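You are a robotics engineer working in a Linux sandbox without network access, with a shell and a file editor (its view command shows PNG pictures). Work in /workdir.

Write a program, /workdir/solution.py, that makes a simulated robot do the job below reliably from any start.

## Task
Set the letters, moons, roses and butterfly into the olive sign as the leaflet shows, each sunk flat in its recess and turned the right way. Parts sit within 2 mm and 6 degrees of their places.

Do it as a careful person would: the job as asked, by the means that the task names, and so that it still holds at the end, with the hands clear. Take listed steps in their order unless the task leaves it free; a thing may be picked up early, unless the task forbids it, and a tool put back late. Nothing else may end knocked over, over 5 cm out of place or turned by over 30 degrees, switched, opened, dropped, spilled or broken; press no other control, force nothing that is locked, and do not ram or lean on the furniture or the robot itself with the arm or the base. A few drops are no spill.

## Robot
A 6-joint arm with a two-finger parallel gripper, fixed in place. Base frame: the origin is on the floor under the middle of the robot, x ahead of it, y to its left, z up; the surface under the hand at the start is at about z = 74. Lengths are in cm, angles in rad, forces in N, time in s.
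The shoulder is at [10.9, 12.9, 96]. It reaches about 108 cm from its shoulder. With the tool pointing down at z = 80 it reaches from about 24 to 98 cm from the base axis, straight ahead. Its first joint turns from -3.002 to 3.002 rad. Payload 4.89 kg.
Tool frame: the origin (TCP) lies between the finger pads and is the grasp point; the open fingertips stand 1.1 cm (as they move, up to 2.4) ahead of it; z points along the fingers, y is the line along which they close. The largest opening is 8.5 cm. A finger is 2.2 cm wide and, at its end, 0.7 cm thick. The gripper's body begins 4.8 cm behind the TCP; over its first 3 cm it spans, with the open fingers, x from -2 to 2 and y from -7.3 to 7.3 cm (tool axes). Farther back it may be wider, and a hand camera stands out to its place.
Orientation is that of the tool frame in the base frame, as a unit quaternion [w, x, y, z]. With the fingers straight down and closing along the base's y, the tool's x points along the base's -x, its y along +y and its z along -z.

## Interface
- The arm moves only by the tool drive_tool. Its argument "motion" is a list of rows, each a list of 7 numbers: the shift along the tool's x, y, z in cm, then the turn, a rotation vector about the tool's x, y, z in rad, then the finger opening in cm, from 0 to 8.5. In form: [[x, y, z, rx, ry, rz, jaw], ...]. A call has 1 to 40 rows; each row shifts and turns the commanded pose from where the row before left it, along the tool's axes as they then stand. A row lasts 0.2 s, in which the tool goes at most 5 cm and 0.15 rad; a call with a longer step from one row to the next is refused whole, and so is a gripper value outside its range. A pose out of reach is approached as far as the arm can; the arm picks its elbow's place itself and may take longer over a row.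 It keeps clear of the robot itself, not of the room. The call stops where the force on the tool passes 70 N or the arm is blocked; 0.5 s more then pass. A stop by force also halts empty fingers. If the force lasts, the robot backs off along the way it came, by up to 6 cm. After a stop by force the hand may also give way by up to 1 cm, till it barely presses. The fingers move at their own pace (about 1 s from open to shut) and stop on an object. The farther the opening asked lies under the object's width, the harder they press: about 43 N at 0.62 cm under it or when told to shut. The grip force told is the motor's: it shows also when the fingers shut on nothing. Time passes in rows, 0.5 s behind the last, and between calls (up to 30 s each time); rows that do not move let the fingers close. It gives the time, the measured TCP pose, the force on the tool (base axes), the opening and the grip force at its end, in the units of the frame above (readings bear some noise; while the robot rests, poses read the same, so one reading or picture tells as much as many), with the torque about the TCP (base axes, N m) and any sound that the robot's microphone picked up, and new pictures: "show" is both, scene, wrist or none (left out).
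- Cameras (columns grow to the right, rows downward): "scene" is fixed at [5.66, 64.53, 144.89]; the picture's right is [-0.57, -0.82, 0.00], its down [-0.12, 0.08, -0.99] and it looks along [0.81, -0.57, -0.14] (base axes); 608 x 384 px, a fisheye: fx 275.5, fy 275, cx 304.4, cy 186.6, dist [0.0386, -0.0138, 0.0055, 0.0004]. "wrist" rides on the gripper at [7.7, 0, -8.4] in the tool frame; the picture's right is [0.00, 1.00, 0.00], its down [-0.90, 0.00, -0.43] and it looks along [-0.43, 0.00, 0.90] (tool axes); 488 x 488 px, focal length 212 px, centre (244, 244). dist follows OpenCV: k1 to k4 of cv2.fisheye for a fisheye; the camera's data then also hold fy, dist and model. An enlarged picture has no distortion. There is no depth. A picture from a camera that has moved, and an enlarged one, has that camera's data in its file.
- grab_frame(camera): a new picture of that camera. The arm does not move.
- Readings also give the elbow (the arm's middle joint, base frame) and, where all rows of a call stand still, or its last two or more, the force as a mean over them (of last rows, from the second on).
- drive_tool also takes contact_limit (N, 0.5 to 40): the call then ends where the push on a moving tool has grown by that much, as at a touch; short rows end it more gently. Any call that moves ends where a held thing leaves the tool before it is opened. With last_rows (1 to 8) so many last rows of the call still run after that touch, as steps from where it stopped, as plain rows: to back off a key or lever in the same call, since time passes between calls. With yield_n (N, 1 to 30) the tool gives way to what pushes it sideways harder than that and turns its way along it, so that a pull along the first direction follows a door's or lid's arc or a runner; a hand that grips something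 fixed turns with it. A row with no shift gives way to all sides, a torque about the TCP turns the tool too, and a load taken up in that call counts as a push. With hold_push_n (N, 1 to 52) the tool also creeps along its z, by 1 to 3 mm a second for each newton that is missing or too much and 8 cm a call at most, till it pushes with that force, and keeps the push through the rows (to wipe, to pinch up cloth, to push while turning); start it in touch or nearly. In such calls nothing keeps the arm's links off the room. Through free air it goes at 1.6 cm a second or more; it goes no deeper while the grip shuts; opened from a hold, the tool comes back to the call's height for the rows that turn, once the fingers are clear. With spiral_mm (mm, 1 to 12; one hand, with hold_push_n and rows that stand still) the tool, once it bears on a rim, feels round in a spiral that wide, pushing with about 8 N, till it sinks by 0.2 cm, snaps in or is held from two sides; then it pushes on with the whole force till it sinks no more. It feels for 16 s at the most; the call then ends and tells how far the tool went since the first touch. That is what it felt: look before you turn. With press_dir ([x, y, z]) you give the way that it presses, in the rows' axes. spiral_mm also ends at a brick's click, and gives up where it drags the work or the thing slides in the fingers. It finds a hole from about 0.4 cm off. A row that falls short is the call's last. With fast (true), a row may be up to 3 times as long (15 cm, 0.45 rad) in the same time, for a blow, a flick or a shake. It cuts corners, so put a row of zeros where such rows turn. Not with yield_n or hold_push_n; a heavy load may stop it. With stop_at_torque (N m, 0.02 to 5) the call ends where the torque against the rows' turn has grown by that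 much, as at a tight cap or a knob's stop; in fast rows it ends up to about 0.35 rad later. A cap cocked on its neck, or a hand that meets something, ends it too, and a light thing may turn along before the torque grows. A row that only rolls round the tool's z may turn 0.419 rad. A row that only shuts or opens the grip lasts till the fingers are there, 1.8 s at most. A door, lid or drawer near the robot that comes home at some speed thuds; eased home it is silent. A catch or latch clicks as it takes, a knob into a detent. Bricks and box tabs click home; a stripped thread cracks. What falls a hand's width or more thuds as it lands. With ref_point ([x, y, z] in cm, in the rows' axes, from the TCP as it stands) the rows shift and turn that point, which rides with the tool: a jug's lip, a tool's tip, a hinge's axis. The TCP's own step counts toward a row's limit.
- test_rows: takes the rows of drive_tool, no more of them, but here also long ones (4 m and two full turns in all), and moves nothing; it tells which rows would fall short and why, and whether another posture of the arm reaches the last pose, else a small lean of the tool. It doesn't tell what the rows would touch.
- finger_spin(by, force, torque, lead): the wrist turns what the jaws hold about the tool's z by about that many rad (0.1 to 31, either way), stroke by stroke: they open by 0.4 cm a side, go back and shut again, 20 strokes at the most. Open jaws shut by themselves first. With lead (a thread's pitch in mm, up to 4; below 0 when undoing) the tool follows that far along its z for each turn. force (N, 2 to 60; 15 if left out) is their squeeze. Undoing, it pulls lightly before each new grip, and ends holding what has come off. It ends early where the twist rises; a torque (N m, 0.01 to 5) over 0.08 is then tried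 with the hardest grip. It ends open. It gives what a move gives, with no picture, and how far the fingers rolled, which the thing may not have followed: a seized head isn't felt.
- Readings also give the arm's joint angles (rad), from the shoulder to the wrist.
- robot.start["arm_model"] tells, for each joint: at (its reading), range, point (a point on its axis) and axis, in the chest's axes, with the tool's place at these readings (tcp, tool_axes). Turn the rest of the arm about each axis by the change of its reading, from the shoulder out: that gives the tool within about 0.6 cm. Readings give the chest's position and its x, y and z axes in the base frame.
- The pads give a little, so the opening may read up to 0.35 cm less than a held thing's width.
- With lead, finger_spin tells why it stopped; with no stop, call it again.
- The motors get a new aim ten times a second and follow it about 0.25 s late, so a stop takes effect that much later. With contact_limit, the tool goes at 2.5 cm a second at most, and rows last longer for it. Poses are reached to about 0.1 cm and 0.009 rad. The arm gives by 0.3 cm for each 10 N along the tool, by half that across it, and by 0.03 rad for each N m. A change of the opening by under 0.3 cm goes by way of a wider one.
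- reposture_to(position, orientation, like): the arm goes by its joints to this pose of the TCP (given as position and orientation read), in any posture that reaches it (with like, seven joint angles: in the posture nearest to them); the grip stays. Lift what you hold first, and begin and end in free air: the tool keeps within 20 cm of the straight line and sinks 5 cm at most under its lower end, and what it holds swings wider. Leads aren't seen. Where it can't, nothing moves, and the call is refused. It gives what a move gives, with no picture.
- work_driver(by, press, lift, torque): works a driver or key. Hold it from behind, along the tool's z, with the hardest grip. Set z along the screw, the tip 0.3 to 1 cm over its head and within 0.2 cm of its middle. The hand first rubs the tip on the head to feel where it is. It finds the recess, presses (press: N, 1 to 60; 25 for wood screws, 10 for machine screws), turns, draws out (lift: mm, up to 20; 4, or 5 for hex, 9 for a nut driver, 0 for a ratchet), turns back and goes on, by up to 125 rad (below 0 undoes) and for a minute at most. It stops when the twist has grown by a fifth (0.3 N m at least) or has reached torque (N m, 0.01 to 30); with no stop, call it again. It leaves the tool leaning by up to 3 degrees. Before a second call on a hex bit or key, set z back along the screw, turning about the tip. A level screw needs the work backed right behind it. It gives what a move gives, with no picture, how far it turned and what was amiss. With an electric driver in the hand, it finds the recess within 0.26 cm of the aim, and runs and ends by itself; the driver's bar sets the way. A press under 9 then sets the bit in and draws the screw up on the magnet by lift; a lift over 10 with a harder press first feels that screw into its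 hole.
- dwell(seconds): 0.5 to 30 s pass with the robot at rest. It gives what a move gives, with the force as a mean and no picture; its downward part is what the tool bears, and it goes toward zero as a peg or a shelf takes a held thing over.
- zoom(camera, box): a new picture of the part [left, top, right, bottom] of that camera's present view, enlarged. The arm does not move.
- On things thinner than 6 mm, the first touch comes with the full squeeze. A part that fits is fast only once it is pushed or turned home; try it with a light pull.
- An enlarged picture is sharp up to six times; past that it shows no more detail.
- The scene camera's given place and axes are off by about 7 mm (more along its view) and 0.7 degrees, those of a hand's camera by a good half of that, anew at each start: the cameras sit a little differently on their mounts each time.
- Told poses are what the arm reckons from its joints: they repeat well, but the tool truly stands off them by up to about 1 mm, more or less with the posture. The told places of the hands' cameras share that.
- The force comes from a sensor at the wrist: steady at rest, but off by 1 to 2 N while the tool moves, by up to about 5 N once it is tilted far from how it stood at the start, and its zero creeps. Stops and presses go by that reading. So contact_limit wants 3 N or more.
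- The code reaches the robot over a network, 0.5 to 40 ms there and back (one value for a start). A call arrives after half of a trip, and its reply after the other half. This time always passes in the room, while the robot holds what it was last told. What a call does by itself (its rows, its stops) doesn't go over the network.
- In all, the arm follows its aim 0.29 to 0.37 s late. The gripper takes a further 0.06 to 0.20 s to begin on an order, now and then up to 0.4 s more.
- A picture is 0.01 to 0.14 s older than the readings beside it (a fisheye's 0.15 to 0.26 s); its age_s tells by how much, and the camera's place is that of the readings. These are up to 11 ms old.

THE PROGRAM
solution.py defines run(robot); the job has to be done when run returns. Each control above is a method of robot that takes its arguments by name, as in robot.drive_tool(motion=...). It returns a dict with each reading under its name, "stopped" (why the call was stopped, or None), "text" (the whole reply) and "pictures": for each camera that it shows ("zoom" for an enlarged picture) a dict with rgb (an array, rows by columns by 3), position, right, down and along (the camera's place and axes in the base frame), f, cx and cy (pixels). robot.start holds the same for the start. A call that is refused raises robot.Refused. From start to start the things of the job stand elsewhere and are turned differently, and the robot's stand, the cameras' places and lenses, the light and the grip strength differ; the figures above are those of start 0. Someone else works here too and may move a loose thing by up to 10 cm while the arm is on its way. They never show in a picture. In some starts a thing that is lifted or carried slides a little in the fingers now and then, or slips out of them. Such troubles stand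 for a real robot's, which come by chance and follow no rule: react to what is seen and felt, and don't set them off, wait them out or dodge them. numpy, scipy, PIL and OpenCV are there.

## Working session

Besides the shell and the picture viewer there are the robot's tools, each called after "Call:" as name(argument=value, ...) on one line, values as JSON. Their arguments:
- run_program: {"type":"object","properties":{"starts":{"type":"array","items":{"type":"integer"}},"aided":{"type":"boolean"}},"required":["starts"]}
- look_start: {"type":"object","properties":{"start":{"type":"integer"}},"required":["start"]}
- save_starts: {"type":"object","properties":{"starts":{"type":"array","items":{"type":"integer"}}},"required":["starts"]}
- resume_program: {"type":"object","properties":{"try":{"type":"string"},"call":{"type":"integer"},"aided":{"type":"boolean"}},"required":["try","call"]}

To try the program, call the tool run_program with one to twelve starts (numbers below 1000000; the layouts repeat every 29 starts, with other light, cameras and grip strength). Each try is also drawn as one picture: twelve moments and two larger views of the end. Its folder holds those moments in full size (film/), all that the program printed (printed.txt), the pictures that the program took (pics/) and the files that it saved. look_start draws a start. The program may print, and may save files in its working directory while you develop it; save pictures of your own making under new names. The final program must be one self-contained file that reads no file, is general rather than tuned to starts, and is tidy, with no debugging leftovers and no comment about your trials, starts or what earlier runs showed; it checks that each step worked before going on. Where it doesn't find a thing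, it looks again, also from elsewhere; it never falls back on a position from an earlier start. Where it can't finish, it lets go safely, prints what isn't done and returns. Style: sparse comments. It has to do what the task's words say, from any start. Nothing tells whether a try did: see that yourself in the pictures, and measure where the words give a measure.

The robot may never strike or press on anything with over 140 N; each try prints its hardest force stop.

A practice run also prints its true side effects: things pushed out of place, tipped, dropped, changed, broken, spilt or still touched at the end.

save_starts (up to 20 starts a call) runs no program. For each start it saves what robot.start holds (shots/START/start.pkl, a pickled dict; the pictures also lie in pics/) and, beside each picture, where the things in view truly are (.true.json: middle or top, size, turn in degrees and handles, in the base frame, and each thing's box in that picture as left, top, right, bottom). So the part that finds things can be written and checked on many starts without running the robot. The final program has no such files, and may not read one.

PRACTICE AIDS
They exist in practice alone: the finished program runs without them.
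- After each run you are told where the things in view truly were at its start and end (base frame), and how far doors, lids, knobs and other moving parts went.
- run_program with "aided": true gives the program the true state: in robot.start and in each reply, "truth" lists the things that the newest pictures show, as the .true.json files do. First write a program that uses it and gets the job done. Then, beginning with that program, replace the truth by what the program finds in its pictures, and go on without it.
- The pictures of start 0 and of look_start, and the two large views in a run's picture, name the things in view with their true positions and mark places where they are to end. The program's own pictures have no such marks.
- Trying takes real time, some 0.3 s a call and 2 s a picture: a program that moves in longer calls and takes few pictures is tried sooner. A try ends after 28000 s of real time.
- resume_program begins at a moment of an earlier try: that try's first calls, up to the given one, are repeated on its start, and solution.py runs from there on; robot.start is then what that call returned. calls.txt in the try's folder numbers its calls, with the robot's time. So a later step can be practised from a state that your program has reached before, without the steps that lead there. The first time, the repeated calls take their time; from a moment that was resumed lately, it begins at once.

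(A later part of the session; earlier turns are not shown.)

```bash
cd /workdir; ls; ls dev dev/src; wc -l dev/src/*
```

```text
dev
pics
runs
shots
solution.py
start0
dev:
allp.npy
base.py
build.sh
cal0.npy
collect.py
dbg.py
ds.py
e1.py
e2.py
e3.py
e4.py
e5.py
e6.py
findsign.py
furn.py
h_grasp_corners.bak
lv.py
m1.png
m2.png
mont.py
signfit.py
signs.pkl
src
src_v1
sub.py
t1.py
t10.py
t11.py
t12.py
t13.py
t14.py
t2.py
t20.py
t21.py
t22.py
t23.py
t24.py
t25.py
t26.py
t3.py
t30.py
t31.py
t32.py
t33.py
t34.py
t35.py
t36.py
t37.py
t38.py
t4.py
t5.py
t6.py
t7.py
t8.py
t9.py
truth.py
vt.py

dev/src:
a_geom.py
b_bench.py
c_arm.py
d_view.py
e_shapes.py
f_sign.py
g_find.py
h_grasp.py
k_eye.py
m_job.py
  133 dev/src/a_geom.py
   43 dev/src/b_bench.py
  158 dev/src/c_arm.py
   91 dev/src/d_view.py
  107 dev/src/e_shapes.py
  118 dev/src/f_sign.py
  325 dev/src/g_find.py
  188 dev/src/h_grasp.py
  104 dev/src/k_eye.py
  435 dev/src/m_job.py
 1702 total
```

```bash
cd /workdir; cat dev/src/m_job.py; cat dev/dbg.py
```

```text
# ---------------------------------------------------------------- keeping track of the parts

MIDDLE = np.array([0, 2.5, 0])


class Stock:
    """Where the parts are: loose, or placed in the sign."""

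    def __init__(self, arm, eye):
        self.arm, self.eye = arm, eye
        self.sign = np.eye(4)
        self.loose, self.placed = [], {}
        self.doubts, self.ghosts, self.failed = [], [], []
        self.ground = np.array([(x, y, ground_level(np.array([x, y, 0.0])) + 1)
                                for x, y in grid(range(-62, 63, 2), range(-38, 39, 2))])
        outside = np.maximum(distance(prism(rectangle(-40, 36, -26, 32), -9, 9), self.ground), 0)
        self.likely = np.exp(-outside / 5) * (nearest(FURNITURE, self.ground) > 0.8)
        self.unseen = self.likely.copy()

    def part_in(self, index):
        return Part(PLACES[index][0], self.sign @ self.placed[index], 9, plain=False)

    @property
    def seated(self):
        return [self.part_in(index).solid for index in self.placed]

    def obstacles(self, but=None):
        return [part.solid for part in self.loose if part is not but] + self.seated

    def wanted(self):
        return Counter(kind for index, (kind, _) in enumerate(PLACES) if index not in self.placed)

    def at_hand(self):
        return Counter(part.kind for part in self.loose)

    def failures(self, part):
        return sum(np.linalg.norm(T[:3, 3] - part.at) < 3.5 for T in self.failed)

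    def forget(self, part):
        self.loose = [p for p in self.loose if p is not part]

    def enter(self, part):
        self.loose = [p for p in self.loose if np.linalg.norm(p.at - part.at) > 2] + [part]

    def doubt(self, point, look=True):
        close = np.linalg.norm((self.ground - point)[:, :2], axis=1) < 13
        self.unseen[close & (self.likely > 0)] = 3
        if look:
            self.doubts.append(self.ground[np.linalg.norm(self.ground - point, axis=1).argmin()])

    def track(self, views, blockers=()):
        lying = [p.solid for p in self.loose if distance(GROUND[2], p.at) < 3]
        self.sign = track_sign(views, self.sign, self.placed, [*lying, *blockers])

    def adopt(self, part):
        """Counts the part as placed if it sits in a recess of its own."""
        for index, (kind, place) in enumerate(PLACES):
            if index not in self.placed and sits(index, part, self.sign):
                self.placed[index] = most_alike(kind, inv(self.sign) @ part.pose, place)
                self.forget(part)
                return True
        return False

    def unplace(self, index):
        part = self.part_in(index)
        del self.placed[index]
        self.enter(part)
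        return part

    def scan(self, target, extent, direction=UP):
        view = self.eye.look(target, direction, 15 + 1.3 * extent, 5 + extent, self.obstacles())
        if view is None:
            return
        if any(view.shows(self.part_in(index)) for index in self.placed):
            self.track([view])
        for index, part in [(index, self.part_in(index)) for index in self.placed]:
            if view.shows(part) and agreement([view], part.shape, part.pose)[1] < 0.45:
                log(f"scan doubts {index}", view)
                self.unplace(index)
        for part in parts_in(view, self.seated):
            if part.kind != part.family or all(np.linalg.norm(part.at - at) > 1.5 for at in self.ghosts):
                self.loose = merged(self.loose, part)
        rings = view.project(self.ground[:, None] + at_height(circle(2.2, 6), 0))
        shown = view.inside(rings).all(1) & (view.scale(self.ground) > 7) & (unit(view.eye - self.ground)[:, 2] > 0.6)
        self.unseen[shown] *= ~in_sight(view, self.ground[shown], FURNITURE)

    def search(self, least, direction=UP, cells=13):
        """Looks at the likeliest stretch of the table not yet seen; False if none is worth it."""
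        unseen = self.unseen.reshape(63, 39)
        gain = cv2.boxFilter(unseen, -1, (cells, cells), normalize=False, borderType=cv2.BORDER_CONSTANT)
        gain += 0.01 * cv2.GaussianBlur(unseen, (0, 0), 3)
        if gain.max() < least:
            return False
        target, before = self.ground[gain.argmax()], self.unseen.sum()
        away = np.abs(self.ground - target).max(1)
        box = away < cells
        self.scan(target, away[box & (self.unseen >= 0.02 * self.unseen[box].max())].max(), direction)
        if before - self.unseen.sum() < 0.25 * gain.max():
            self.unseen[box] *= 0.3
        return True

    def review(self):
        """Looks again where there was trouble, and closely at whatever lies on the sign."""
        while self.doubts:
            self.scan(self.doubts.pop(), 8)
        for part in [p for p in self.loose if not p.views and distance(GROUND[2][:-2], p.at) < 0]:
            if part in self.loose:
                self.study(part)

    def study(self, part):
        """Looks at a part from near by, and from a second side unless it plainly lies flat."""
        self.forget(part)
        others = self.obstacles() + [part.solid]
        views = [self.eye.look(part.at, radius=4.5, others=others)]
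        seeds = [(family, seed) for _, family, seed in colour_spots(views[0], self.seated)
                 if np.linalg.norm((seed - part.at)[:2]) < 2.6] if views[0] else []
        found = max(filter(None, (examine(views, seed, family, self.seated) for family, seed in seeds)),
                    key=lambda p: p.score, default=None)
        for turn in range(3):
            if found is None or (found.sided and (turn or is_plain(found))):
                break
            side = unit((found.pose[:3, 2] + 0.1 * unit(self.arm.base - found.at)) * (1, 1, 0))
            if not found.sided:
                front, back = nearest(FURNITURE, found.at + np.outer((3, -3), side))
                side *= (-1) ** (turn + (back > front))
            view = self.eye.look(found.at, unit(side + 1.1 * UP), radius=4.5, others=others)
            if view:
                views.append(view)
                found = examine(views, found.at, found.family, self.seated) or found
        note(f"study {part.kind} {part.at.round(1)} -> " + (f"{found.kind} {found.at.round(2)} tilt {tilt(found.pose) / DEG:.0f} fit {found.fit:.2f} n {len(views)}" if found else "none"))
        if found is None:
            if part.kind != part.family and all(np.linalg.norm(part.at - at) > 1.5 for at in self.ghosts):
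                self.doubt(part.at, look=False)
            self.ghosts.append(part.at)
            return
        found.views = views
        self.enter(found)
        if distance(GROUND[2][:-2], found.at) < 0:
            self.track(views)
            self.adopt(found)

    def confirm(self, part, view):
        """The part as a picture from just above the grasp shows it."""
        seen = examine([view], part.at, part.family, self.seated)
        if part.views and not is_plain(part):
            T = align_resting(part.views + [view], part.shape, part.pose, (0.2, 0.1))
            score, fit = agreement([view], part.shape, T)
            if fit > 0.5 and (seen is None or fit > seen.fit - 0.25):
                seen = Part(part.kind, T, score, fit, part.sided)
                seen.views = part.views
        self.forget(part)
        if seen is None:
            self.doubt(part.at)
            raise Trouble("the part is gone")
        if seen.kind == part.kind:
            seen.pose = most_alike(seen.kind, seen.pose, part.pose)
        self.enter(seen)
        if seen.kind != part.kind or not is_known(seen):
            raise Trouble("the part lies otherwise than thought")
        return seen

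    def find(self, index):
        """A loose part for that recess, or one that may be it and has to be turned over."""
        kind = PLACES[index][0]
        family, slants, way = SHAPES[kind].family, [(0, -0.4, 1), (0.4, 0.2, 1)], (UP, 13)
        for _ in range(150):
            if index in self.placed:
                break
            kin = sorted((p for p in self.loose if p.family == family), key=lambda p: self.failures(p) - 0.1 * p.score)
            matches = [p for p in kin if p.kind == kind]
            unread = [p for p in kin if p.kind == family and not p.views]
            hidden = [p for p in kin if p.kind == family and p.views and p.fit > 0.6 and self.failures(p) < 3]
            spare = [p for p in kin if not p.views and (self.at_hand() - self.wanted())[p.kind]]
            if matches and is_known(matches[0]):
                return matches[0]
            if matches or (unread and unread[0].score > 4):
                self.study((matches or unread)[0])
            elif self.search(3, *way):
                continue
            elif spare or unread:
                self.study((spare or unread)[0])
            elif hidden:
                return hidden[0]
            elif not self.search(0.2, *way):
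                if not slants:
                    break
                way, self.unseen, self.ghosts = (unit(np.array(slants.pop(0))), 9), self.likely.copy(), []
        return None

    def inspect(self, index, views):
        """Counts the part in a recess as placed if the pictures bear that out, else looks into it."""
        kind, place = PLACES[index]
        shape, fits = SHAPES[kind], []
        self.placed.pop(index, None)
        for give, handicap in ((0.001, 0), (0.1, 0.08))[:len(views)]:
            T = self.sign @ place
            for reach in (0.3, 0.2, 0.1, 0.1):
                T = align(views, shape, T, reach, (0.3, 0.3, 3 * give, give, give, 0.2))
            fits.append((agreement(views, shape, T)[1] - handicap, T))
        fit, T = max(fits, key=lambda entry: entry[0])
        read, facing, _ = read_face(views, shape.family, T)
        step = inv(self.sign @ place) @ T
        log(f"chk {index} {kind} {read} fit {fit:.2f} off {step[:3, 3].round(2)} tilt {tilt(T) / DEG:.1f} turn {rotvec(step[:3, :3])[2] / DEG:.1f} n {len(views)} gain {fits[-1][0] - fits[0][0]:.2f}", views[0], Part(kind, T))
        same = read == kind and np.trace(inv(T) @ most_alike(kind, facing, T)) > 3.5
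        if not (fit > 0.55 and same and self.adopt(Part(kind, T))):
            self.study(Part(kind, T, plain=False))

    def verify(self):
        """Checks every placed part from two sides."""
        sides = []
        for y in (-0.4, 0.4):
            if self.eye.look(MIDDLE, unit(np.array([0, y, 1])), 26, 13, self.obstacles()):
                sides.append([self.eye.zoom(MIDDLE + at, 8.5) for at in grid((-5.5, 5.5), (-4, 4), [0])])
        self.track(sum(sides, []))
        for index in sorted(self.placed):
            part = self.part_in(index)
            views = [view for side in sides for view in [v for v in side if v.shows(part)][:1]]
            if views:
                self.inspect(index, views)
            else:
                self.study(self.unplace(index))


# ---------------------------------------------------------------- the job

class Job:
    def __init__(self, robot):
        self.robot, self.arm = robot, Arm(robot)
        self.eye = Eye(robot, self.arm)
        self.stock = Stock(self.arm, self.eye)
        self.held, self.width = None, 0.0

    def is_holding(self):
        return self.held is not None and self.arm.reading["finger_gap"] > self.width - 0.5

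    def follow(self, path, **options):
        stopped = self.arm.follow(path, **options)
        if self.held and not self.is_holding():
            raise Trouble("the part slipped out")
        if stopped and not {"contact_limit", "spiral_mm"} & set(options):
            raise Trouble("stopped on the way")
        return stopped

    def move(self, goal, step, **options):
        return self.follow(self.arm.path([goal], step), **options)

    def travel(self, goal, gap=None, but=None, in_hand=None):
        load = None if in_hand is None else apply(in_hand, self.held.shape.skin[::3])
        stops = self.arm.route(goal, self.arm.reading["finger_gap"] if gap is None else gap, self.stock.obstacles(but), load)
        if stops is None:
            raise Trouble("no clear way")
        self.follow(self.arm.path(stops), gap=gap)

    def let_go(self, gap):
        """Opens the fingers and draws them back."""
        arm = self.arm
        arm.grip(gap)
        self.held = None
        arm.move(backed(arm.goal, HOVER), step=1.5)

    def pick(self, part, index, grasp):
        """Grips the part and lifts it; returns the grasp used and the part's pose in the hand."""
        arm, stock = self.arm, self.stock
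        stock.failed.append(part.pose @ grasp.in_part)
        for _ in range(3):
            self.travel(backed(part.pose @ grasp.in_part, HOVER), grasp.opening, part)
            before, part = part, stock.confirm(part, self.eye.zoom(part.at, 4.5))
            tool, others = part.pose @ grasp.in_part, stock.obstacles(part)
            same = np.linalg.norm(rotvec((inv(before.pose) @ part.pose)[:3, :3])) < 8 * DEG
            if same and leeway(arm, tool[None], grasp.width, grasp.opening, others)[0] > -0.05:
                break
            grasp = plan_grasp(arm, part, index, others, stock.failed[:-1])
            if grasp is None:
                raise Trouble("no room for the fingers")
        else:
            raise Trouble("the part keeps changing")
        note(f"pick {index} {part.kind} at {part.at.round(1)} tilt {tilt(part.pose) / DEG:.0f} yaw {np.arctan2(part.pose[1, 0], part.pose[0, 0]) / DEG:.1f} direct {grasp.direct} lean {180 - tilt(tool) / DEG:.0f}")
        stock.forget(part)
        if self.move(tool, 0.5, contact_limit=6) and np.linalg.norm((arm.tool - tool)[:3, 3]) > 0.2:
            raise Trouble("the fingers met something")
        gap = arm.grip(grasp.width - 0.75)
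        if not grasp.width - 0.4 < gap < max(grasp.width + 0.2, grasp.opening - 0.8 - grasp.direct):
            stock.ghosts.append(part.at)
            raise Trouble(f"the fingers shut to {gap:.1f} cm")
        self.held, self.width = part, grasp.width
        in_hand = pose((inv(arm.tool) @ part.pose)[:3, 3] * (1, 0, 1), grasp.in_part[:3, :3].T)
        rise = shifted(tool, 2.5 * UP)
        if min(arm.room(rise, grasp.width, stock.obstacles())[1:]) < 0.2 or arm.posture(rise)[0] < 0.3:
            rise = backed(tool, 3.5)
        self.move(rise, 1.0, rest=0)
        stock.failed.pop()
        return grasp, in_hand

    def lay_down(self, goal, in_hand, opening):
        part, tool = self.held, goal @ inv(in_hand)
        self.travel(shifted(tool, 2.5 * UP), in_hand=in_hand)
        self.move(shifted(tool, -0.5 * UP), 0.3, rest=0, contact_limit=4)
        self.let_go(opening)
        self.stock.study(Part(part.kind, goal, plain=False))

    def drag(self, part, tool, way):
        arm, stock = self.arm, self.stock
        self.travel(backed(tool, HOVER), 0, part)
        stock.forget(part)
        self.move(shifted(tool, 0.8 * UP), 0.5, rest=0, contact_limit=4)
        if self.move(shifted(tool, -0.5 * UP), 0.15, rest=0, contact_limit=4):
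            note(f"drag {part.kind} {part.at.round(1)} way {way.round(1)} lean {180 - tilt(tool) / DEG:.0f} at {(self.arm.tool - tool)[:3, 3].round(2)} F {self.arm.reading['force']}")
            self.move(shifted(arm.goal, -0.15 * UP), 0.2, rest=0)
            self.move(shifted(arm.goal, way), 0.4)
            note(f"  F {self.arm.reading['force']}")
        self.move(backed(arm.goal, HOVER), 1.5, rest=0)
        stock.doubt(part.at + 0.7 * way)

    def insert(self, index, in_hand):
        arm, stock, part, width = self.arm, self.stock, self.held, self.width
        goal, trusted = goal_for(index, inv(in_hand)), 0.04
        self.travel(shifted(stock.sign @ goal @ inv(in_hand), 2.9 * UP), in_hand=in_hand)
        for _ in range(4):
            view = self.eye.zoom(goal[:3, 3] + UP, 5)
            before, (in_hand, fit) = in_hand, pose_in_hand(view, part.shape, in_hand, trusted)
            carried = Part(part.kind, view.tool @ in_hand)
            log(f"ins {index} {part.kind} fit {fit:.2f} moved {(in_hand - before)[:3, 3].round(2)} {(rotvec(in_hand[:3, :3] @ before[:3, :3].T) / DEG).round(1)}", view, carried)
            if fit < 0.45:
                raise Trouble("the part sits badly in the fingers")
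            view.hide(apply(carried.pose, 1.05 * part.shape.skin))
            stock.track([view])
            tool = stock.sign @ goal @ inv(in_hand)
            # Where the part has slid deeper into the fingers, they reach the sign first.
            short = max(0, -apply(tool, finger_points(width))[:, 2].min())
            if short > 0.15 or leeway(arm, shifted(tool, 0.3 * UP)[None], width, width + RELEASE, stock.seated)[0] < -0.2:
                raise Trouble("the part sits badly in the fingers")
            height = self.seat(shifted(tool, short * UP))
            if height < 0.13:
                self.let_go(width + RELEASE)
                return self.check(index)
            if height > 0.9:
                raise Trouble("something lies in the way")
            if height > 0.3:
                in_hand, trusted = shifted(in_hand, (height + FLOOR) * -UP @ tool[:3, :3]), 0.02
            self.move(shifted(stock.sign @ goal @ inv(in_hand), 2.9 * UP), 1.0)
        raise Trouble("the part does not go in")

    def seat(self, tool):
        """Lowers the held part into its recess; returns how far above the floor it stays."""
        arm = self.arm
        if self.move(shifted(tool, 0.75 * UP), 0.5, rest=3, contact_limit=6):
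            return (arm.tool - tool)[2, 3]
        aim = shifted(tool, np.clip(tool - arm.tool, -0.1, 0.1)[:3, 3] * (0.7, 0.7, 0))
        self.move(shifted(aim, -0.6 * UP), 0.12, rest=0, contact_limit=6)
        text = f"  sign {self.stock.sign[:2, 3].round(2)} {rotvec(self.stock.sign[:3, :3])[2] / DEG:.1f} land {(arm.tool - tool)[:3, 3].round(2)}"
        if 0.05 < (arm.tool - tool)[2, 3] < 0.6:
            self.move(arm.goal, 1.0, hold_push_n=14, spiral_mm=5, press_dir=(-UP @ tool[:3, :3]).tolist())
            text += f" spiral {(arm.tool - tool)[:3, 3].round(2)} {str(arm.reading['stopped'])[18:50]}"
        note(text)
        return (arm.tool - tool)[2, 3]

    def check(self, index):
        """A moon's turn is judged from straight above, where its raised face looks true."""
        kind, place = PLACES[index]
        above = kind in ("crescent", "half") and self.eye.look(place[:3, 3], UP, 17, 5.5, self.stock.obstacles())
        view = above or self.eye.zoom(place[:3, 3], 5.5)
        self.stock.track([view], [Part(kind, self.stock.sign @ place).solid])
        self.stock.inspect(index, [view])

    def recover(self):
        """After trouble: puts down what is held, gets the fingers clear and doubts what lies below."""
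        arm, stock = self.arm, self.stock
        if self.is_holding():
            stock.doubt(arm.tool[:3, 3])
            tool = pose(free_spots(arm, self.held, stock.obstacles())[0] + 3.2 * UP, arm.tool[:3, :3])
            try:
                self.move(backed(arm.tool, 2), 1.0, rest=0)
                self.travel(shifted(tool, 3 * UP))
                self.move(shifted(tool, -1.5 * UP), 0.3, rest=0, contact_limit=4)
            except Trouble:
                pass
        tips = apply(arm.tool, 2.4 * UP[None])[0]
        if self.held or tips[2] < ground_level(tips) + 2.5:
            stock.doubt(tips)
            self.let_go(max(arm.gap, arm.reading["finger_gap"] + 0.8))

    def advance(self, part, index):
        """Takes the part to its recess, or first moves it or what is in its way."""
        stock = self.stock
        in_way = [p for p in stock.loose if p is not part and distance(RECESSES[index], p.at) < 2.8]
        around = sorted(stock.loose, key=lambda p: np.linalg.norm(p.at - part.at))
        for other in in_way + [p for p in around if np.linalg.norm(p.at - part.at) < 7]:
            if not is_known(other):
                return stock.study(other)
            recess = index if other is part else None
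            grasp = plan_grasp(self.arm, other, recess, stock.obstacles(other), stock.failed)
            if grasp:
                grasp, in_hand = self.pick(other, recess, grasp)
                return self.insert(index, in_hand) if grasp.direct else self.lay_down(grasp.goal, in_hand, grasp.opening)
        hemming = [i for i in stock.placed if distance(RECESSES[i], part.at) < 3]
        note(f"{index} no room at {part.at.round(1)} tilt {tilt(part.pose) / DEG:.0f}")
        if hemming and len(part.views) > 1:
            stock.unplace(hemming[0]).views = part.views
        elif not hemming and (plan := plan_drag(self.arm, part, stock.obstacles(part))):
            self.drag(part, *plan)
        else:
            stock.study(part)

    def fill(self, index):
        for _ in range(10):
            self.stock.review()
            part = self.stock.find(index)
            if part is None:
                return
            try:
                self.advance(part, index)
            except (Trouble, self.robot.Refused) as trouble:
                note(f"TROUBLE {index} {part.kind}: {trouble} ({str(self.arm.reading['stopped'])[:70]})")
                self.recover()

    def run(self):
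        stock = self.stock
        if not (self.eye.find_sign() or self.eye.find_sign()):
            print("Not done: the sign was not found.")
            return
        while stock.wanted() - stock.at_hand() and stock.search(12):
            pass
        note(f"survey missing {dict(stock.wanted() - stock.at_hand())} extra {dict(stock.at_hand() - stock.wanted())}")
        for _ in range(3):
            for index in range(len(PLACES)):
                self.fill(index)
            stock.verify()
            if not stock.wanted():
                break
        log("end", self.eye.look(MIDDLE, UP, 30, 14, stock.obstacles()))
        print("Not done: " + ", ".join(stock.wanted().elements()) if stock.wanted() else "All parts are set in.")


def run(robot):
    Job(robot).run()


import pickle, time, traceback
_LOG = dict(views=[], notes=[]); _T0 = time.time()
def note(text):
    _LOG['notes'].append(f"[{_JOB.arm.reading['t']:.0f}s v{len(_LOG['views'])}] {text}")
    if 'TROUBLE' in text: print(_LOG['notes'][-1][:170])
def log(text, view, *parts):
    note(text)
    if view is not None and hasattr(view, 'k'): _LOG['views'][view.k]['parts'] += [(p.kind, p.pose, p.fit) for p in parts]; _LOG['views'][view.k]['tag'] += ' ' + text
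_zoom = Eye.zoom
def _z(self, target, radius):
    import inspect
    v = _zoom(self, target, radius); v.k = len(_LOG['views'])
    who = [f.function for f in inspect.stack(0)[1:4] if f.function != 'look'][0]
    _LOG['views'].append(dict(pose=v.pose, told=v.told, f=v.f, centre=v.centre, png=cv2.imencode('.png', v.rgb)[1], tool=v.tool, white=v.white, clear=np.packbits(v.clear > 0), target=target, tag=who, parts=[], gap=self.arm.reading['finger_gap'], placed=dict(_JOB.stock.placed), sign=_JOB.stock.sign))
    return v
Eye.zoom = _z
_examine = examine
def examine(views, *a, **k):
    p = _examine(views, *a, **k)
    if p:
        for v in views: _LOG['views'][v.k]['parts'].append((p.kind, p.pose, p.fit))
    return p
def run(robot):
    global _JOB
    _JOB = Job(robot)
    try:
        _JOB.run()
    except Exception:
        print(traceback.format_exc()[-900:])
    _LOG.update(bench=_JOB.arm.bench, corr=_JOB.eye.correction, start={k: v for k, v in robot.start.items() if k != 'pictures'})
    pickle.dump(_LOG, open('log.pkl', 'wb')); open('notes.txt', 'w').write('\n'.join(_LOG['notes']) + '\n')
    print(f"sim {_JOB.arm.reading['t']:.0f}s real {time.time() - _T0:.0f}s cpu {time.process_time():.0f}s views {len(_LOG['views'])}")
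```

```bash
cd /workdir; cat dev/src/a_geom.py dev/src/b_bench.py dev/src/c_arm.py dev/src/d_view.py
```

```text
"""Sets the butterfly, roses, letters and moons into the olive sign, in the leaflet's order.

Lengths are in cm. Poses are 4 x 4 matrices in the bench frame: its origin lies on the sign's face
at the middle moon, x runs the way the text reads, y toward the leaflet and z up.
"""
import copy
from collections import Counter, namedtuple

import cv2
import numpy as np
from scipy.spatial.transform import Rotation

TABLE, MAT, FLOOR = -2.5, -1.4, -0.4
SIGN_HEIGHT = 76.5
UP = np.array([0.0, 0.0, 1.0])
DOWN = np.diag([-1.0, 1.0, -1.0])
DEG = np.pi / 180


def unit(v):
    return v / (np.linalg.norm(v, axis=-1, keepdims=True) + 1e-12)


def rot(vector):
    vector = np.asarray(vector, float)
    return Rotation.from_rotvec(vector.reshape(-1, 3)).as_matrix().reshape(vector.shape + (3,))


def rot_z(angle):
    return rot(np.multiply.outer(angle, UP))


def rotvec(R):
    return Rotation.from_matrix(R).as_rotvec()


def pose(p=(0, 0, 0), R=np.eye(3)):
    p = np.asarray(p, float)
    T = np.zeros(np.broadcast_shapes(p.shape[:-1], R.shape[:-2]) + (4, 4))
    T[..., :3, :3], T[..., :3, 3], T[..., 3, 3] = R, p, 1
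    return T


def inv(T):
    R = np.swapaxes(T[..., :3, :3], -1, -2)
    return pose(-(R @ T[..., :3, 3:])[..., 0], R)


def apply(T, points):
    return points @ np.swapaxes(T[..., :3, :3], -1, -2) + T[..., None, :3, 3]


def shifted(T, by):
    return pose(T[..., :3, 3] + by, T[..., :3, :3])


def nudged(T, step):
    """T moved by step[:3] and turned about its own origin by step[3:]."""
    return pose(T[:3, 3] + step[..., :3], rot(step[..., 3:]) @ T[:3, :3])


def wrap(angle, period=2 * np.pi):
    return (angle + period / 2) % period - period / 2


def tilt(T):
    return np.arccos(np.clip(T[..., 2, 2], -1, 1))


def turn_onto(a, b):
    """Rotation vector of the least turn that takes direction a to direction b."""
    axis = np.cross(a, b)
    return unit(axis) * np.arctan2(np.linalg.norm(axis, axis=-1), np.sum(a * b, -1))[..., None]


def grid(*axes):
    return np.stack(np.meshgrid(*axes, indexing="ij"), -1).reshape(-1, len(axes)).astype(float)


def circle(radius, n, start=0.0):
    a = start + np.arange(n) * 2 * np.pi / n
    return radius * np.c_[np.cos(a), np.sin(a)]


def rectangle(x0, x1, y0, y1):
    return np.array([(x0, y0), (x1, y0), (x1, y1), (x0, y1)], float)


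def at_height(xy, z):
    xy = np.asarray(xy, float)
    return np.concatenate([xy, np.full(xy.shape[:-1] + (1,), z)], -1)


def along_outline(corners, spacing, inset=0.0):
    """Points on a closed counter-clockwise outline, with their outward normals."""
    points, normals = [], []
    for a, b in zip(corners, np.roll(corners, -1, 0)):
        length, d = np.linalg.norm(b - a), unit(b - a)
        n = max(1, int(round(length / spacing)))
        for s in inset + (np.arange(n) + 0.5) / n * (length - 2 * inset):
            points.append(a + s * d)
            normals.append((d[1], -d[0]))
    return np.array(points), np.array(normals)


def prism(corners, low, high):
    """A convex solid as rows [normal, offset]: normal . p + offset is negative inside."""
    points, normals = along_outline(corners, np.inf)
    sides = np.c_[at_height(normals, 0), -np.sum(points * normals, 1)]
    return np.vstack([sides, [0, 0, 1, -high], [0, 0, -1, low]])


def distance(solid, points):
    flat = points.reshape(-1, 3)
    return (solid[:, :3] @ flat.T + solid[:, 3:]).max(0).reshape(points.shape[:-1])


def least_squares(misfit, spread, scale, centre=0.0, rounds=4):
    """Robust Gauss-Newton fit; misfit maps rows of parameters to rows of residuals.

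    The parameters are held near centre by a prior with the standard deviations in spread.
    """
    spread = np.asarray(spread, float)
    x = np.zeros(len(spread))
    for _ in range(rounds):
        r = misfit(x + np.vstack([0 * x, 1e-4 * np.eye(len(x))]))
        J = (r[1:] - r[0]) / 1e-4
        w = 1 / (scale ** 2 + r[0] ** 2)
        x = x - np.linalg.solve((J * w) @ J.T + np.diag(spread ** -2),
                                (J * w) @ r[0] + (x - centre) / spread ** 2)
    return x


# ---------------------------------------------------------------- the bench

HALF_SIGN = np.array([(13.6, -8.0), (13.6, 7.6), (11.8, 9.6), (7.4, 12.1), (0.0, 14.9)])
SIGN = np.vstack([HALF_SIGN, HALF_SIGN[-2::-1] * (-1, 1)])
BASKET = np.array([(36.2, -11.5), (38.2, -13.5), (65, -13.5), (65, 10.6), (38.2, 10.6), (36.2, 8.6)])
CLOTH = rectangle(40, 62, -11, 9)
SHIRT = rectangle(36.8, 57, 14, 36)
LEAFLET = rectangle(-21.2, 21.2, 21, 41)
WORKTOP = prism(rectangle(-65, 65, -41, 40), -9, 9)
MAT_OUTLINE = rectangle(-33.05, 33.05, -13.3, 18.85)


def mirrored(corners):
    return corners[::-1] * (-1, 1)


GROUND = [np.array([[0, 0, 1, -TABLE]]), prism(MAT_OUTLINE, -9, MAT), prism(SIGN, -9, 0),
          prism(rectangle(-14.9, 14.9, 0.5, 6.3), -9, -0.4), prism(rectangle(-2.7, 2.7, -9.3, 16.1), -9, -0.4)]
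FURNITURE = [prism(BASKET, -9, 3.6), prism(mirrored(BASKET), -9, 3.6), prism(SHIRT, -9, 1),
             prism(CLOTH, -9, 6), prism(mirrored(CLOTH), -9, 6),
             prism(LEAFLET, -9, TABLE + 0.5),
             np.vstack([prism(LEAFLET, -9, 24.5), [0, -0.857, 0.515, 19.1], [0, 0.857, -0.515, -20.5]]),
             prism(rectangle(-200, 200, 41, 99), -99, 200), prism(rectangle(67, 99, -200, 200), -99, 200),
             prism(rectangle(-200, 200, 17, 99), 52, 200)]
SCREENS = [*FURNITURE[:2], prism(SIGN, -9, -0.3)]


def nearest(solids, points):
    return np.min([distance(s, points) for s in solids], 0) if solids else np.full(points.shape[:-1], 99.0)


def onto_ground(point, eye, height, margin=0.3):
    """Slides a point along the line of sight till it is that high over the sign, the mat or the table."""
    for level, outline in ((0, GROUND[2][:-2]), (MAT, GROUND[1][:-2]), (TABLE, None)):
        slid = eye + (point - eye) * (level + height - eye[2]) / (point[2] - eye[2])
        if outline is None or distance(outline, slid) < margin:
            return slid


def ground_level(point, margin=0.3):
    return onto_ground(point, point + 99 * UP, 0, margin)[2]


# ---------------------------------------------------------------- the arm

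def fingertip(gap):
    """How far the fingertips stand ahead of the TCP."""
    return np.interp(gap, [0, 1.3, 2.6, 3.6, 4.5, 6, 8.5], [2.4, 2.42, 2.38, 2.3, 2.18, 1.89, 1.09])


def finger_points(gap):
    side = grid(np.linspace(-1.1, 1.1, 7), gap / 2 + np.array([0, 0.75]),
                fingertip(gap) - np.array([0, 0.45, 0.9, 1.4, 1.9]))
    return np.vstack([side, side * (1, -1, 1)])


def hand_balls(gap):
    """Rows [x, y, z, radius] that cover the hand behind its fingertips."""
    h, tip = gap / 2, fingertip(gap)
    side = [(x, h + y, tip - z, r) for x in (-0.6, 0.6)
            for y, z, r in ((0.7, 2.5, 0.75), (1.0, 3.6, 1.0), (1.7, 4.8, 1.3), (2.3, 6.2, 1.4))]
    side += [(0, 3 + 0.55 * h, -6.6, 2.1), (0, 2, -6.8, 2.1), (0, 2.6, -10, 3.8), (8, 1, -9.6, 2.8)]
    side = np.array(side)
    return np.vstack([side, side * (1, -1, 1, 1), (5, 0, -12, 2.8), (0, 0, -14, 4.5), (0, 0, -18.5, 4.7)])


def tool_axes(yaw, lean):
    return rot(lean) @ rot_z(yaw) @ DOWN


class Arm:
    def __init__(self, robot):
        self.robot = robot
        self.bench = pose((0, 0, SIGN_HEIGHT))
        self.reading = robot.start
        self.aim = self.told()
        self.gap = min(8.5, robot.start["finger_gap"])
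        model = robot.start["arm_model"]
        at = np.array(model["point"]) + robot.start["chest position"]
        side, fifth = np.array(model["axis"])[[1, 5]]
        centre = at[5] + fifth * (fifth @ (at[6] - at[5]))
        self.shoulder = np.array([*at[0, :2], at[1, 2]])
        self.offset = side @ (centre - at[0])
        self.span = sum(np.linalg.norm(np.cross(side, b - a)) for a, b in ((at[1], at[3]), (at[3], at[4])))
        self.wrist = np.linalg.norm(centre - at[5])
        self.hand = np.linalg.norm(np.array(model["tcp"]) + robot.start["chest position"] - centre)
        self.roll_limit = model["range"][6][1]

    def told(self):
        w, x, y, z = self.reading["orientation"]
        return pose(self.reading["position"], Rotation.from_quat([x, y, z, w]).as_matrix())

    @property
    def tool(self):
        return inv(self.bench) @ self.told()

    @property
    def goal(self):
        return inv(self.bench) @ self.aim

    @property
    def base(self):
        return apply(inv(self.bench), self.shoulder[None])[0]

    def posture(self, T):
        """Spare reach (negative: out of reach), unwound yaw and link centres for tool poses T."""
        z, base = T[..., :3, 2], self.base
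        centre = T[..., :3, 3] - self.hand * z
        d = centre - base
        rho = np.maximum(np.hypot(d[..., 0], d[..., 1]), self.offset + 1e-3)
        ahead = np.arctan2(-base[1], -base[0]) if np.hypot(*base[:2]) > 20 else 0.0
        pan = ahead + wrap(np.arctan2(d[..., 1], d[..., 0]) - ahead) - np.arcsin(self.offset / rho)
        side = np.stack([-np.sin(pan), np.cos(pan), 0 * pan], -1)
        fifth = unit(np.cross(z, side))
        zero = np.cross(fifth, z)
        roll = np.arctan2(np.sum(np.cross(zero, T[..., :3, 1]) * z, -1), np.sum(zero * T[..., :3, 1], -1))
        knuckle = centre - self.wrist * fifth
        forearm = knuckle - self.offset * side
        outward = np.sum((forearm - base) * np.cross(side, UP), -1)
        spare = np.minimum(self.span - np.linalg.norm(forearm - base, axis=-1), outward - 14)
        spare = np.minimum(spare, 20 * (self.roll_limit - np.abs(roll)))
        return spare, pan - roll, np.stack([centre, knuckle, forearm], -2)

    def room(self, T, gap, others=(), held=None):
        """Least clearance of the fingers and of the rest of the arm at tool poses T."""
        balls = hand_balls(gap)
        centres = np.concatenate([apply(T, balls[:, :3]), self.posture(T)[2]], -2)
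        bulk = nearest([*GROUND, *FURNITURE, *others], centres) - np.r_[balls[:, 3], 6.2, 6.2, 6.2]
        tips = apply(T, finger_points(gap) if held is None else np.vstack([finger_points(gap), held]))
        return (nearest(GROUND, tips).min(-1), nearest([*FURNITURE, *others], tips).min(-1), bulk.min(-1))

    def line(self, a, b, step=4.6):
        """Poses from a to b that keep the last joint within its range."""
        ends = []
        for T in (a, b):
            lean = turn_onto(-UP, T[:3, 2])
            R, near = rot(-lean) @ T[:3, :3] @ DOWN, self.posture(T)[1]
            ends.append(np.r_[T[:3, 3], near + wrap(np.arctan2(R[1, 0], R[0, 0]) - near), lean])
        d = ends[1] - ends[0]
        n = int(max(np.linalg.norm(d[:3]) / step, (abs(d[3]) + np.linalg.norm(d[4:])) / 0.14)) + 1
        s = ends[0] + np.outer(np.arange(1, n + 1) / n, d)
        return pose(s[:, :3], tool_axes(s[:, 3], s[:, 4:]))

    def path(self, stops, step=4.6):
        stops = [self.goal, *stops]
        return np.concatenate([self.line(a, b, step) for a, b in zip(stops, stops[1:])])

    def follow(self, path, gap=None, rest=2, **options):
        """Drives through the poses; returns why it stopped early, or None."""
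        self.gap = self.gap if gap is None else float(np.clip(gap, 0, 8.5))
        path = self.bench @ np.concatenate([path, *[path[-1:]] * rest])
        for first in range(0, len(path), 40):
            piece = path[first:first + 40]
            steps = inv(np.concatenate([self.aim[None], piece[:-1]])) @ piece
            rows = np.c_[steps[:, :3, 3], rotvec(steps[:, :3, :3]), np.full(len(steps), self.gap)]
            self.reading = self.robot.drive_tool(motion=rows.round(6).tolist(), **options)
            before, self.aim = self.aim, piece[-1]
            error = inv(self.aim) @ self.told()
            askew = np.linalg.norm(rotvec(error[:3, :3])) > 1.2 * DEG
            if self.reading["stopped"] and "contact_limit" in options and not askew:
                way = unit(self.aim[:3, 3] - before[:3, 3])
                self.aim = shifted(self.aim, way * (way @ (self.told() - self.aim)[:3, 3]))
            elif self.reading["stopped"] or askew:
                self.aim = self.told()
            elif rest and np.linalg.norm(error[:3, 3]) > 0.15 and np.linalg.norm(self.reading["force"]) < 2.5:
                self.aim = pose(self.reading["position"], self.aim[:3, :3])
            if self.reading["stopped"]:
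                return self.reading["stopped"]
        return None

    def move(self, *stops, gap=None, step=4.6, **options):
        return self.follow(self.path(stops, step), gap, **options)

    def grip(self, gap):
        self.move(self.goal, gap=gap, rest=1)
        return self.reading["finger_gap"]

    def route(self, goal, gap, others=(), held=None, start=None):
        """Stops of a clear way to goal, or None."""
        start = self.goal if start is None else start

        def raised(T, height, pull):
            p = T[:3, 3] + pull * unit(at_height(self.base[:2] - T[:2, 3], 0))
            return pose([p[0], p[1], max(p[2], height)], T[:3, :3])

        ways = [[goal]]
        for pull in (0, 8, 16):
            for height in (6, 9, 13, 20):
                ways.append([raised(start, height, pull), raised(goal, height, pull), goal])
                ways.append([raised(start, height, pull), pose((0, -8, height + 3), start[:3, :3]),
                             pose((0, -8, height + 3), goal[:3, :3]), raised(goal, height, pull), goal])
        gap = max(gap, self.gap)
        need = np.minimum(np.min(self.room(np.array([start, goal]), gap, others, held), 1) - 0.1, (1.5, 1.2, 1.2))
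        spare = min(0.3, self.posture(start)[0] - 0.1)
        for stops in ways:
            T = np.concatenate([self.line(a, b, 1.2) for a, b in zip([start, *stops], stops)])
            if self.posture(T)[0].min() > spare and (np.min(self.room(T, gap, others, held), 1) > need).all():
                return stops
        return None


# ---------------------------------------------------------------- pictures

TINTS = np.array([(0.33, 1, 0.5), (0.34, 0, -1), (0.33, -1, 0.5)], np.float32)


class View:
    """A picture of the hand's camera, placed in the bench frame."""

    def __init__(self, picture, bench, correction, white=0.0):
        axes = np.stack([picture["right"], picture["down"], picture["along"]], 1)
        self.told = pose(picture["position"], Rotation.from_matrix(axes).as_matrix())
        self.pose = inv(bench) @ self.told @ correction
        self.f = picture["f"]
        self.centre = np.array([picture["cx"], picture["cy"]]) - 0.5
        self.rgb = picture["rgb"]
        self.size = np.array(self.rgb.shape[1::-1])
        self.blur = max(0.8, self.f / 800)
        self.log = np.log(cv2.GaussianBlur(np.float32(self.rgb), (0, 0), self.blur) + 8)
        self.white = white
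        self.clear = np.ones(self.rgb.shape[:2], np.float32)

    @property
    def eye(self):
        return self.pose[:3, 3]

    def project(self, points, camera=None):
        q = apply(inv(self.pose if camera is None else camera), points)
        return q[..., :2] / np.maximum(q[..., 2:], 0.1) * self.f + self.centre

    def cast(self, pixels, z):
        rays = at_height((np.asarray(pixels) - self.centre) / self.f, 1) @ self.pose[:3, :3].T
        return self.eye + rays * (z - self.eye[2]) / np.minimum(rays[..., 2:], -1e-3)

    def scale(self, point):
        """Pixels to the cm at that point."""
        return self.f / ((point - self.eye) @ self.pose[:3, 2])

    def inside(self, pixels, border=0):
        within = ((pixels >= border) & (pixels <= self.size - 1 - border)).all(-1)
        return within & (sample(self.clear, pixels) > 0.5)

    def shows(self, part):
        return self.inside(self.project(apply(part.pose, part.shape.skin))).all()

    def hide(self, points):
        cv2.fillConvexPoly(self.clear, cv2.convexHull(np.int32(np.clip(self.project(points), -5000, 5000))), 0)

    def tint(self, pixels):
        """Brightness, red over blue, and magenta over green; the mat has no tint."""
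        return (sample(self.log, pixels) - self.white) @ TINTS


def sample(image, pixels):
    flat = np.clip(pixels, -9, 9999).astype(np.float32).reshape(-1, 2)
    rows = np.zeros((len(flat) // 512 + 1, 512, 2), np.float32)
    rows.reshape(-1, 2)[:len(flat)] = flat
    values = cv2.remap(image, rows, None, cv2.INTER_LINEAR, borderMode=cv2.BORDER_REPLICATE)
    return values.reshape(-1, *image.shape[2:])[:len(flat)].reshape(pixels.shape[:-1] + image.shape[2:])


def find_edges(view, points, tangents, reach, strength):
    """Searches across edges whose inside lies to the left of their tangents, seen from the camera.

    strength rates every step of a profile of pixels that runs outward. Returns the edges' pixels,
    their normals and their strengths.
    """
    at = view.project(points)
    along = unit(view.project(points + 0.01 * tangents) - at)
    normals = np.c_[-along[:, 1], along[:, 0]]
    half = max(3, int(np.ceil(reach * view.scale(points.mean(0)))))
    steps = np.arange(-half - 4, half + 5)
    pixels = at[:, None] + steps[:, None] * normals[:, None]
    rating = strength(pixels) * view.inside(pixels, 2)
    best = (rating * np.exp(-0.5 * (steps / half) ** 2))[:, 4:-4].argmax(1) + 4
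    rows = np.arange(len(best))
    a, b, c = (rating[rows, best + k] for k in (-1, 0, 1))
    offset = steps[best] + np.clip(0.5 * (a - c) / np.minimum(a - 2 * b + c, -1e-6), -1, 1)
    return at + offset[:, None] * normals, normals, b


def in_sight(view, points, blockers):
    if not (len(blockers) and len(points)):
        return np.ones(len(points), bool)
    rays = points[:, None] + unit(view.eye - points)[:, None] * np.arange(0, 9, 0.25)[:, None]
    return nearest(list(blockers), rays).min(1) > 0.1


def fall(profiles, span=1):
    return np.roll(profiles, span, 1) - np.roll(profiles, -span, 1)
```

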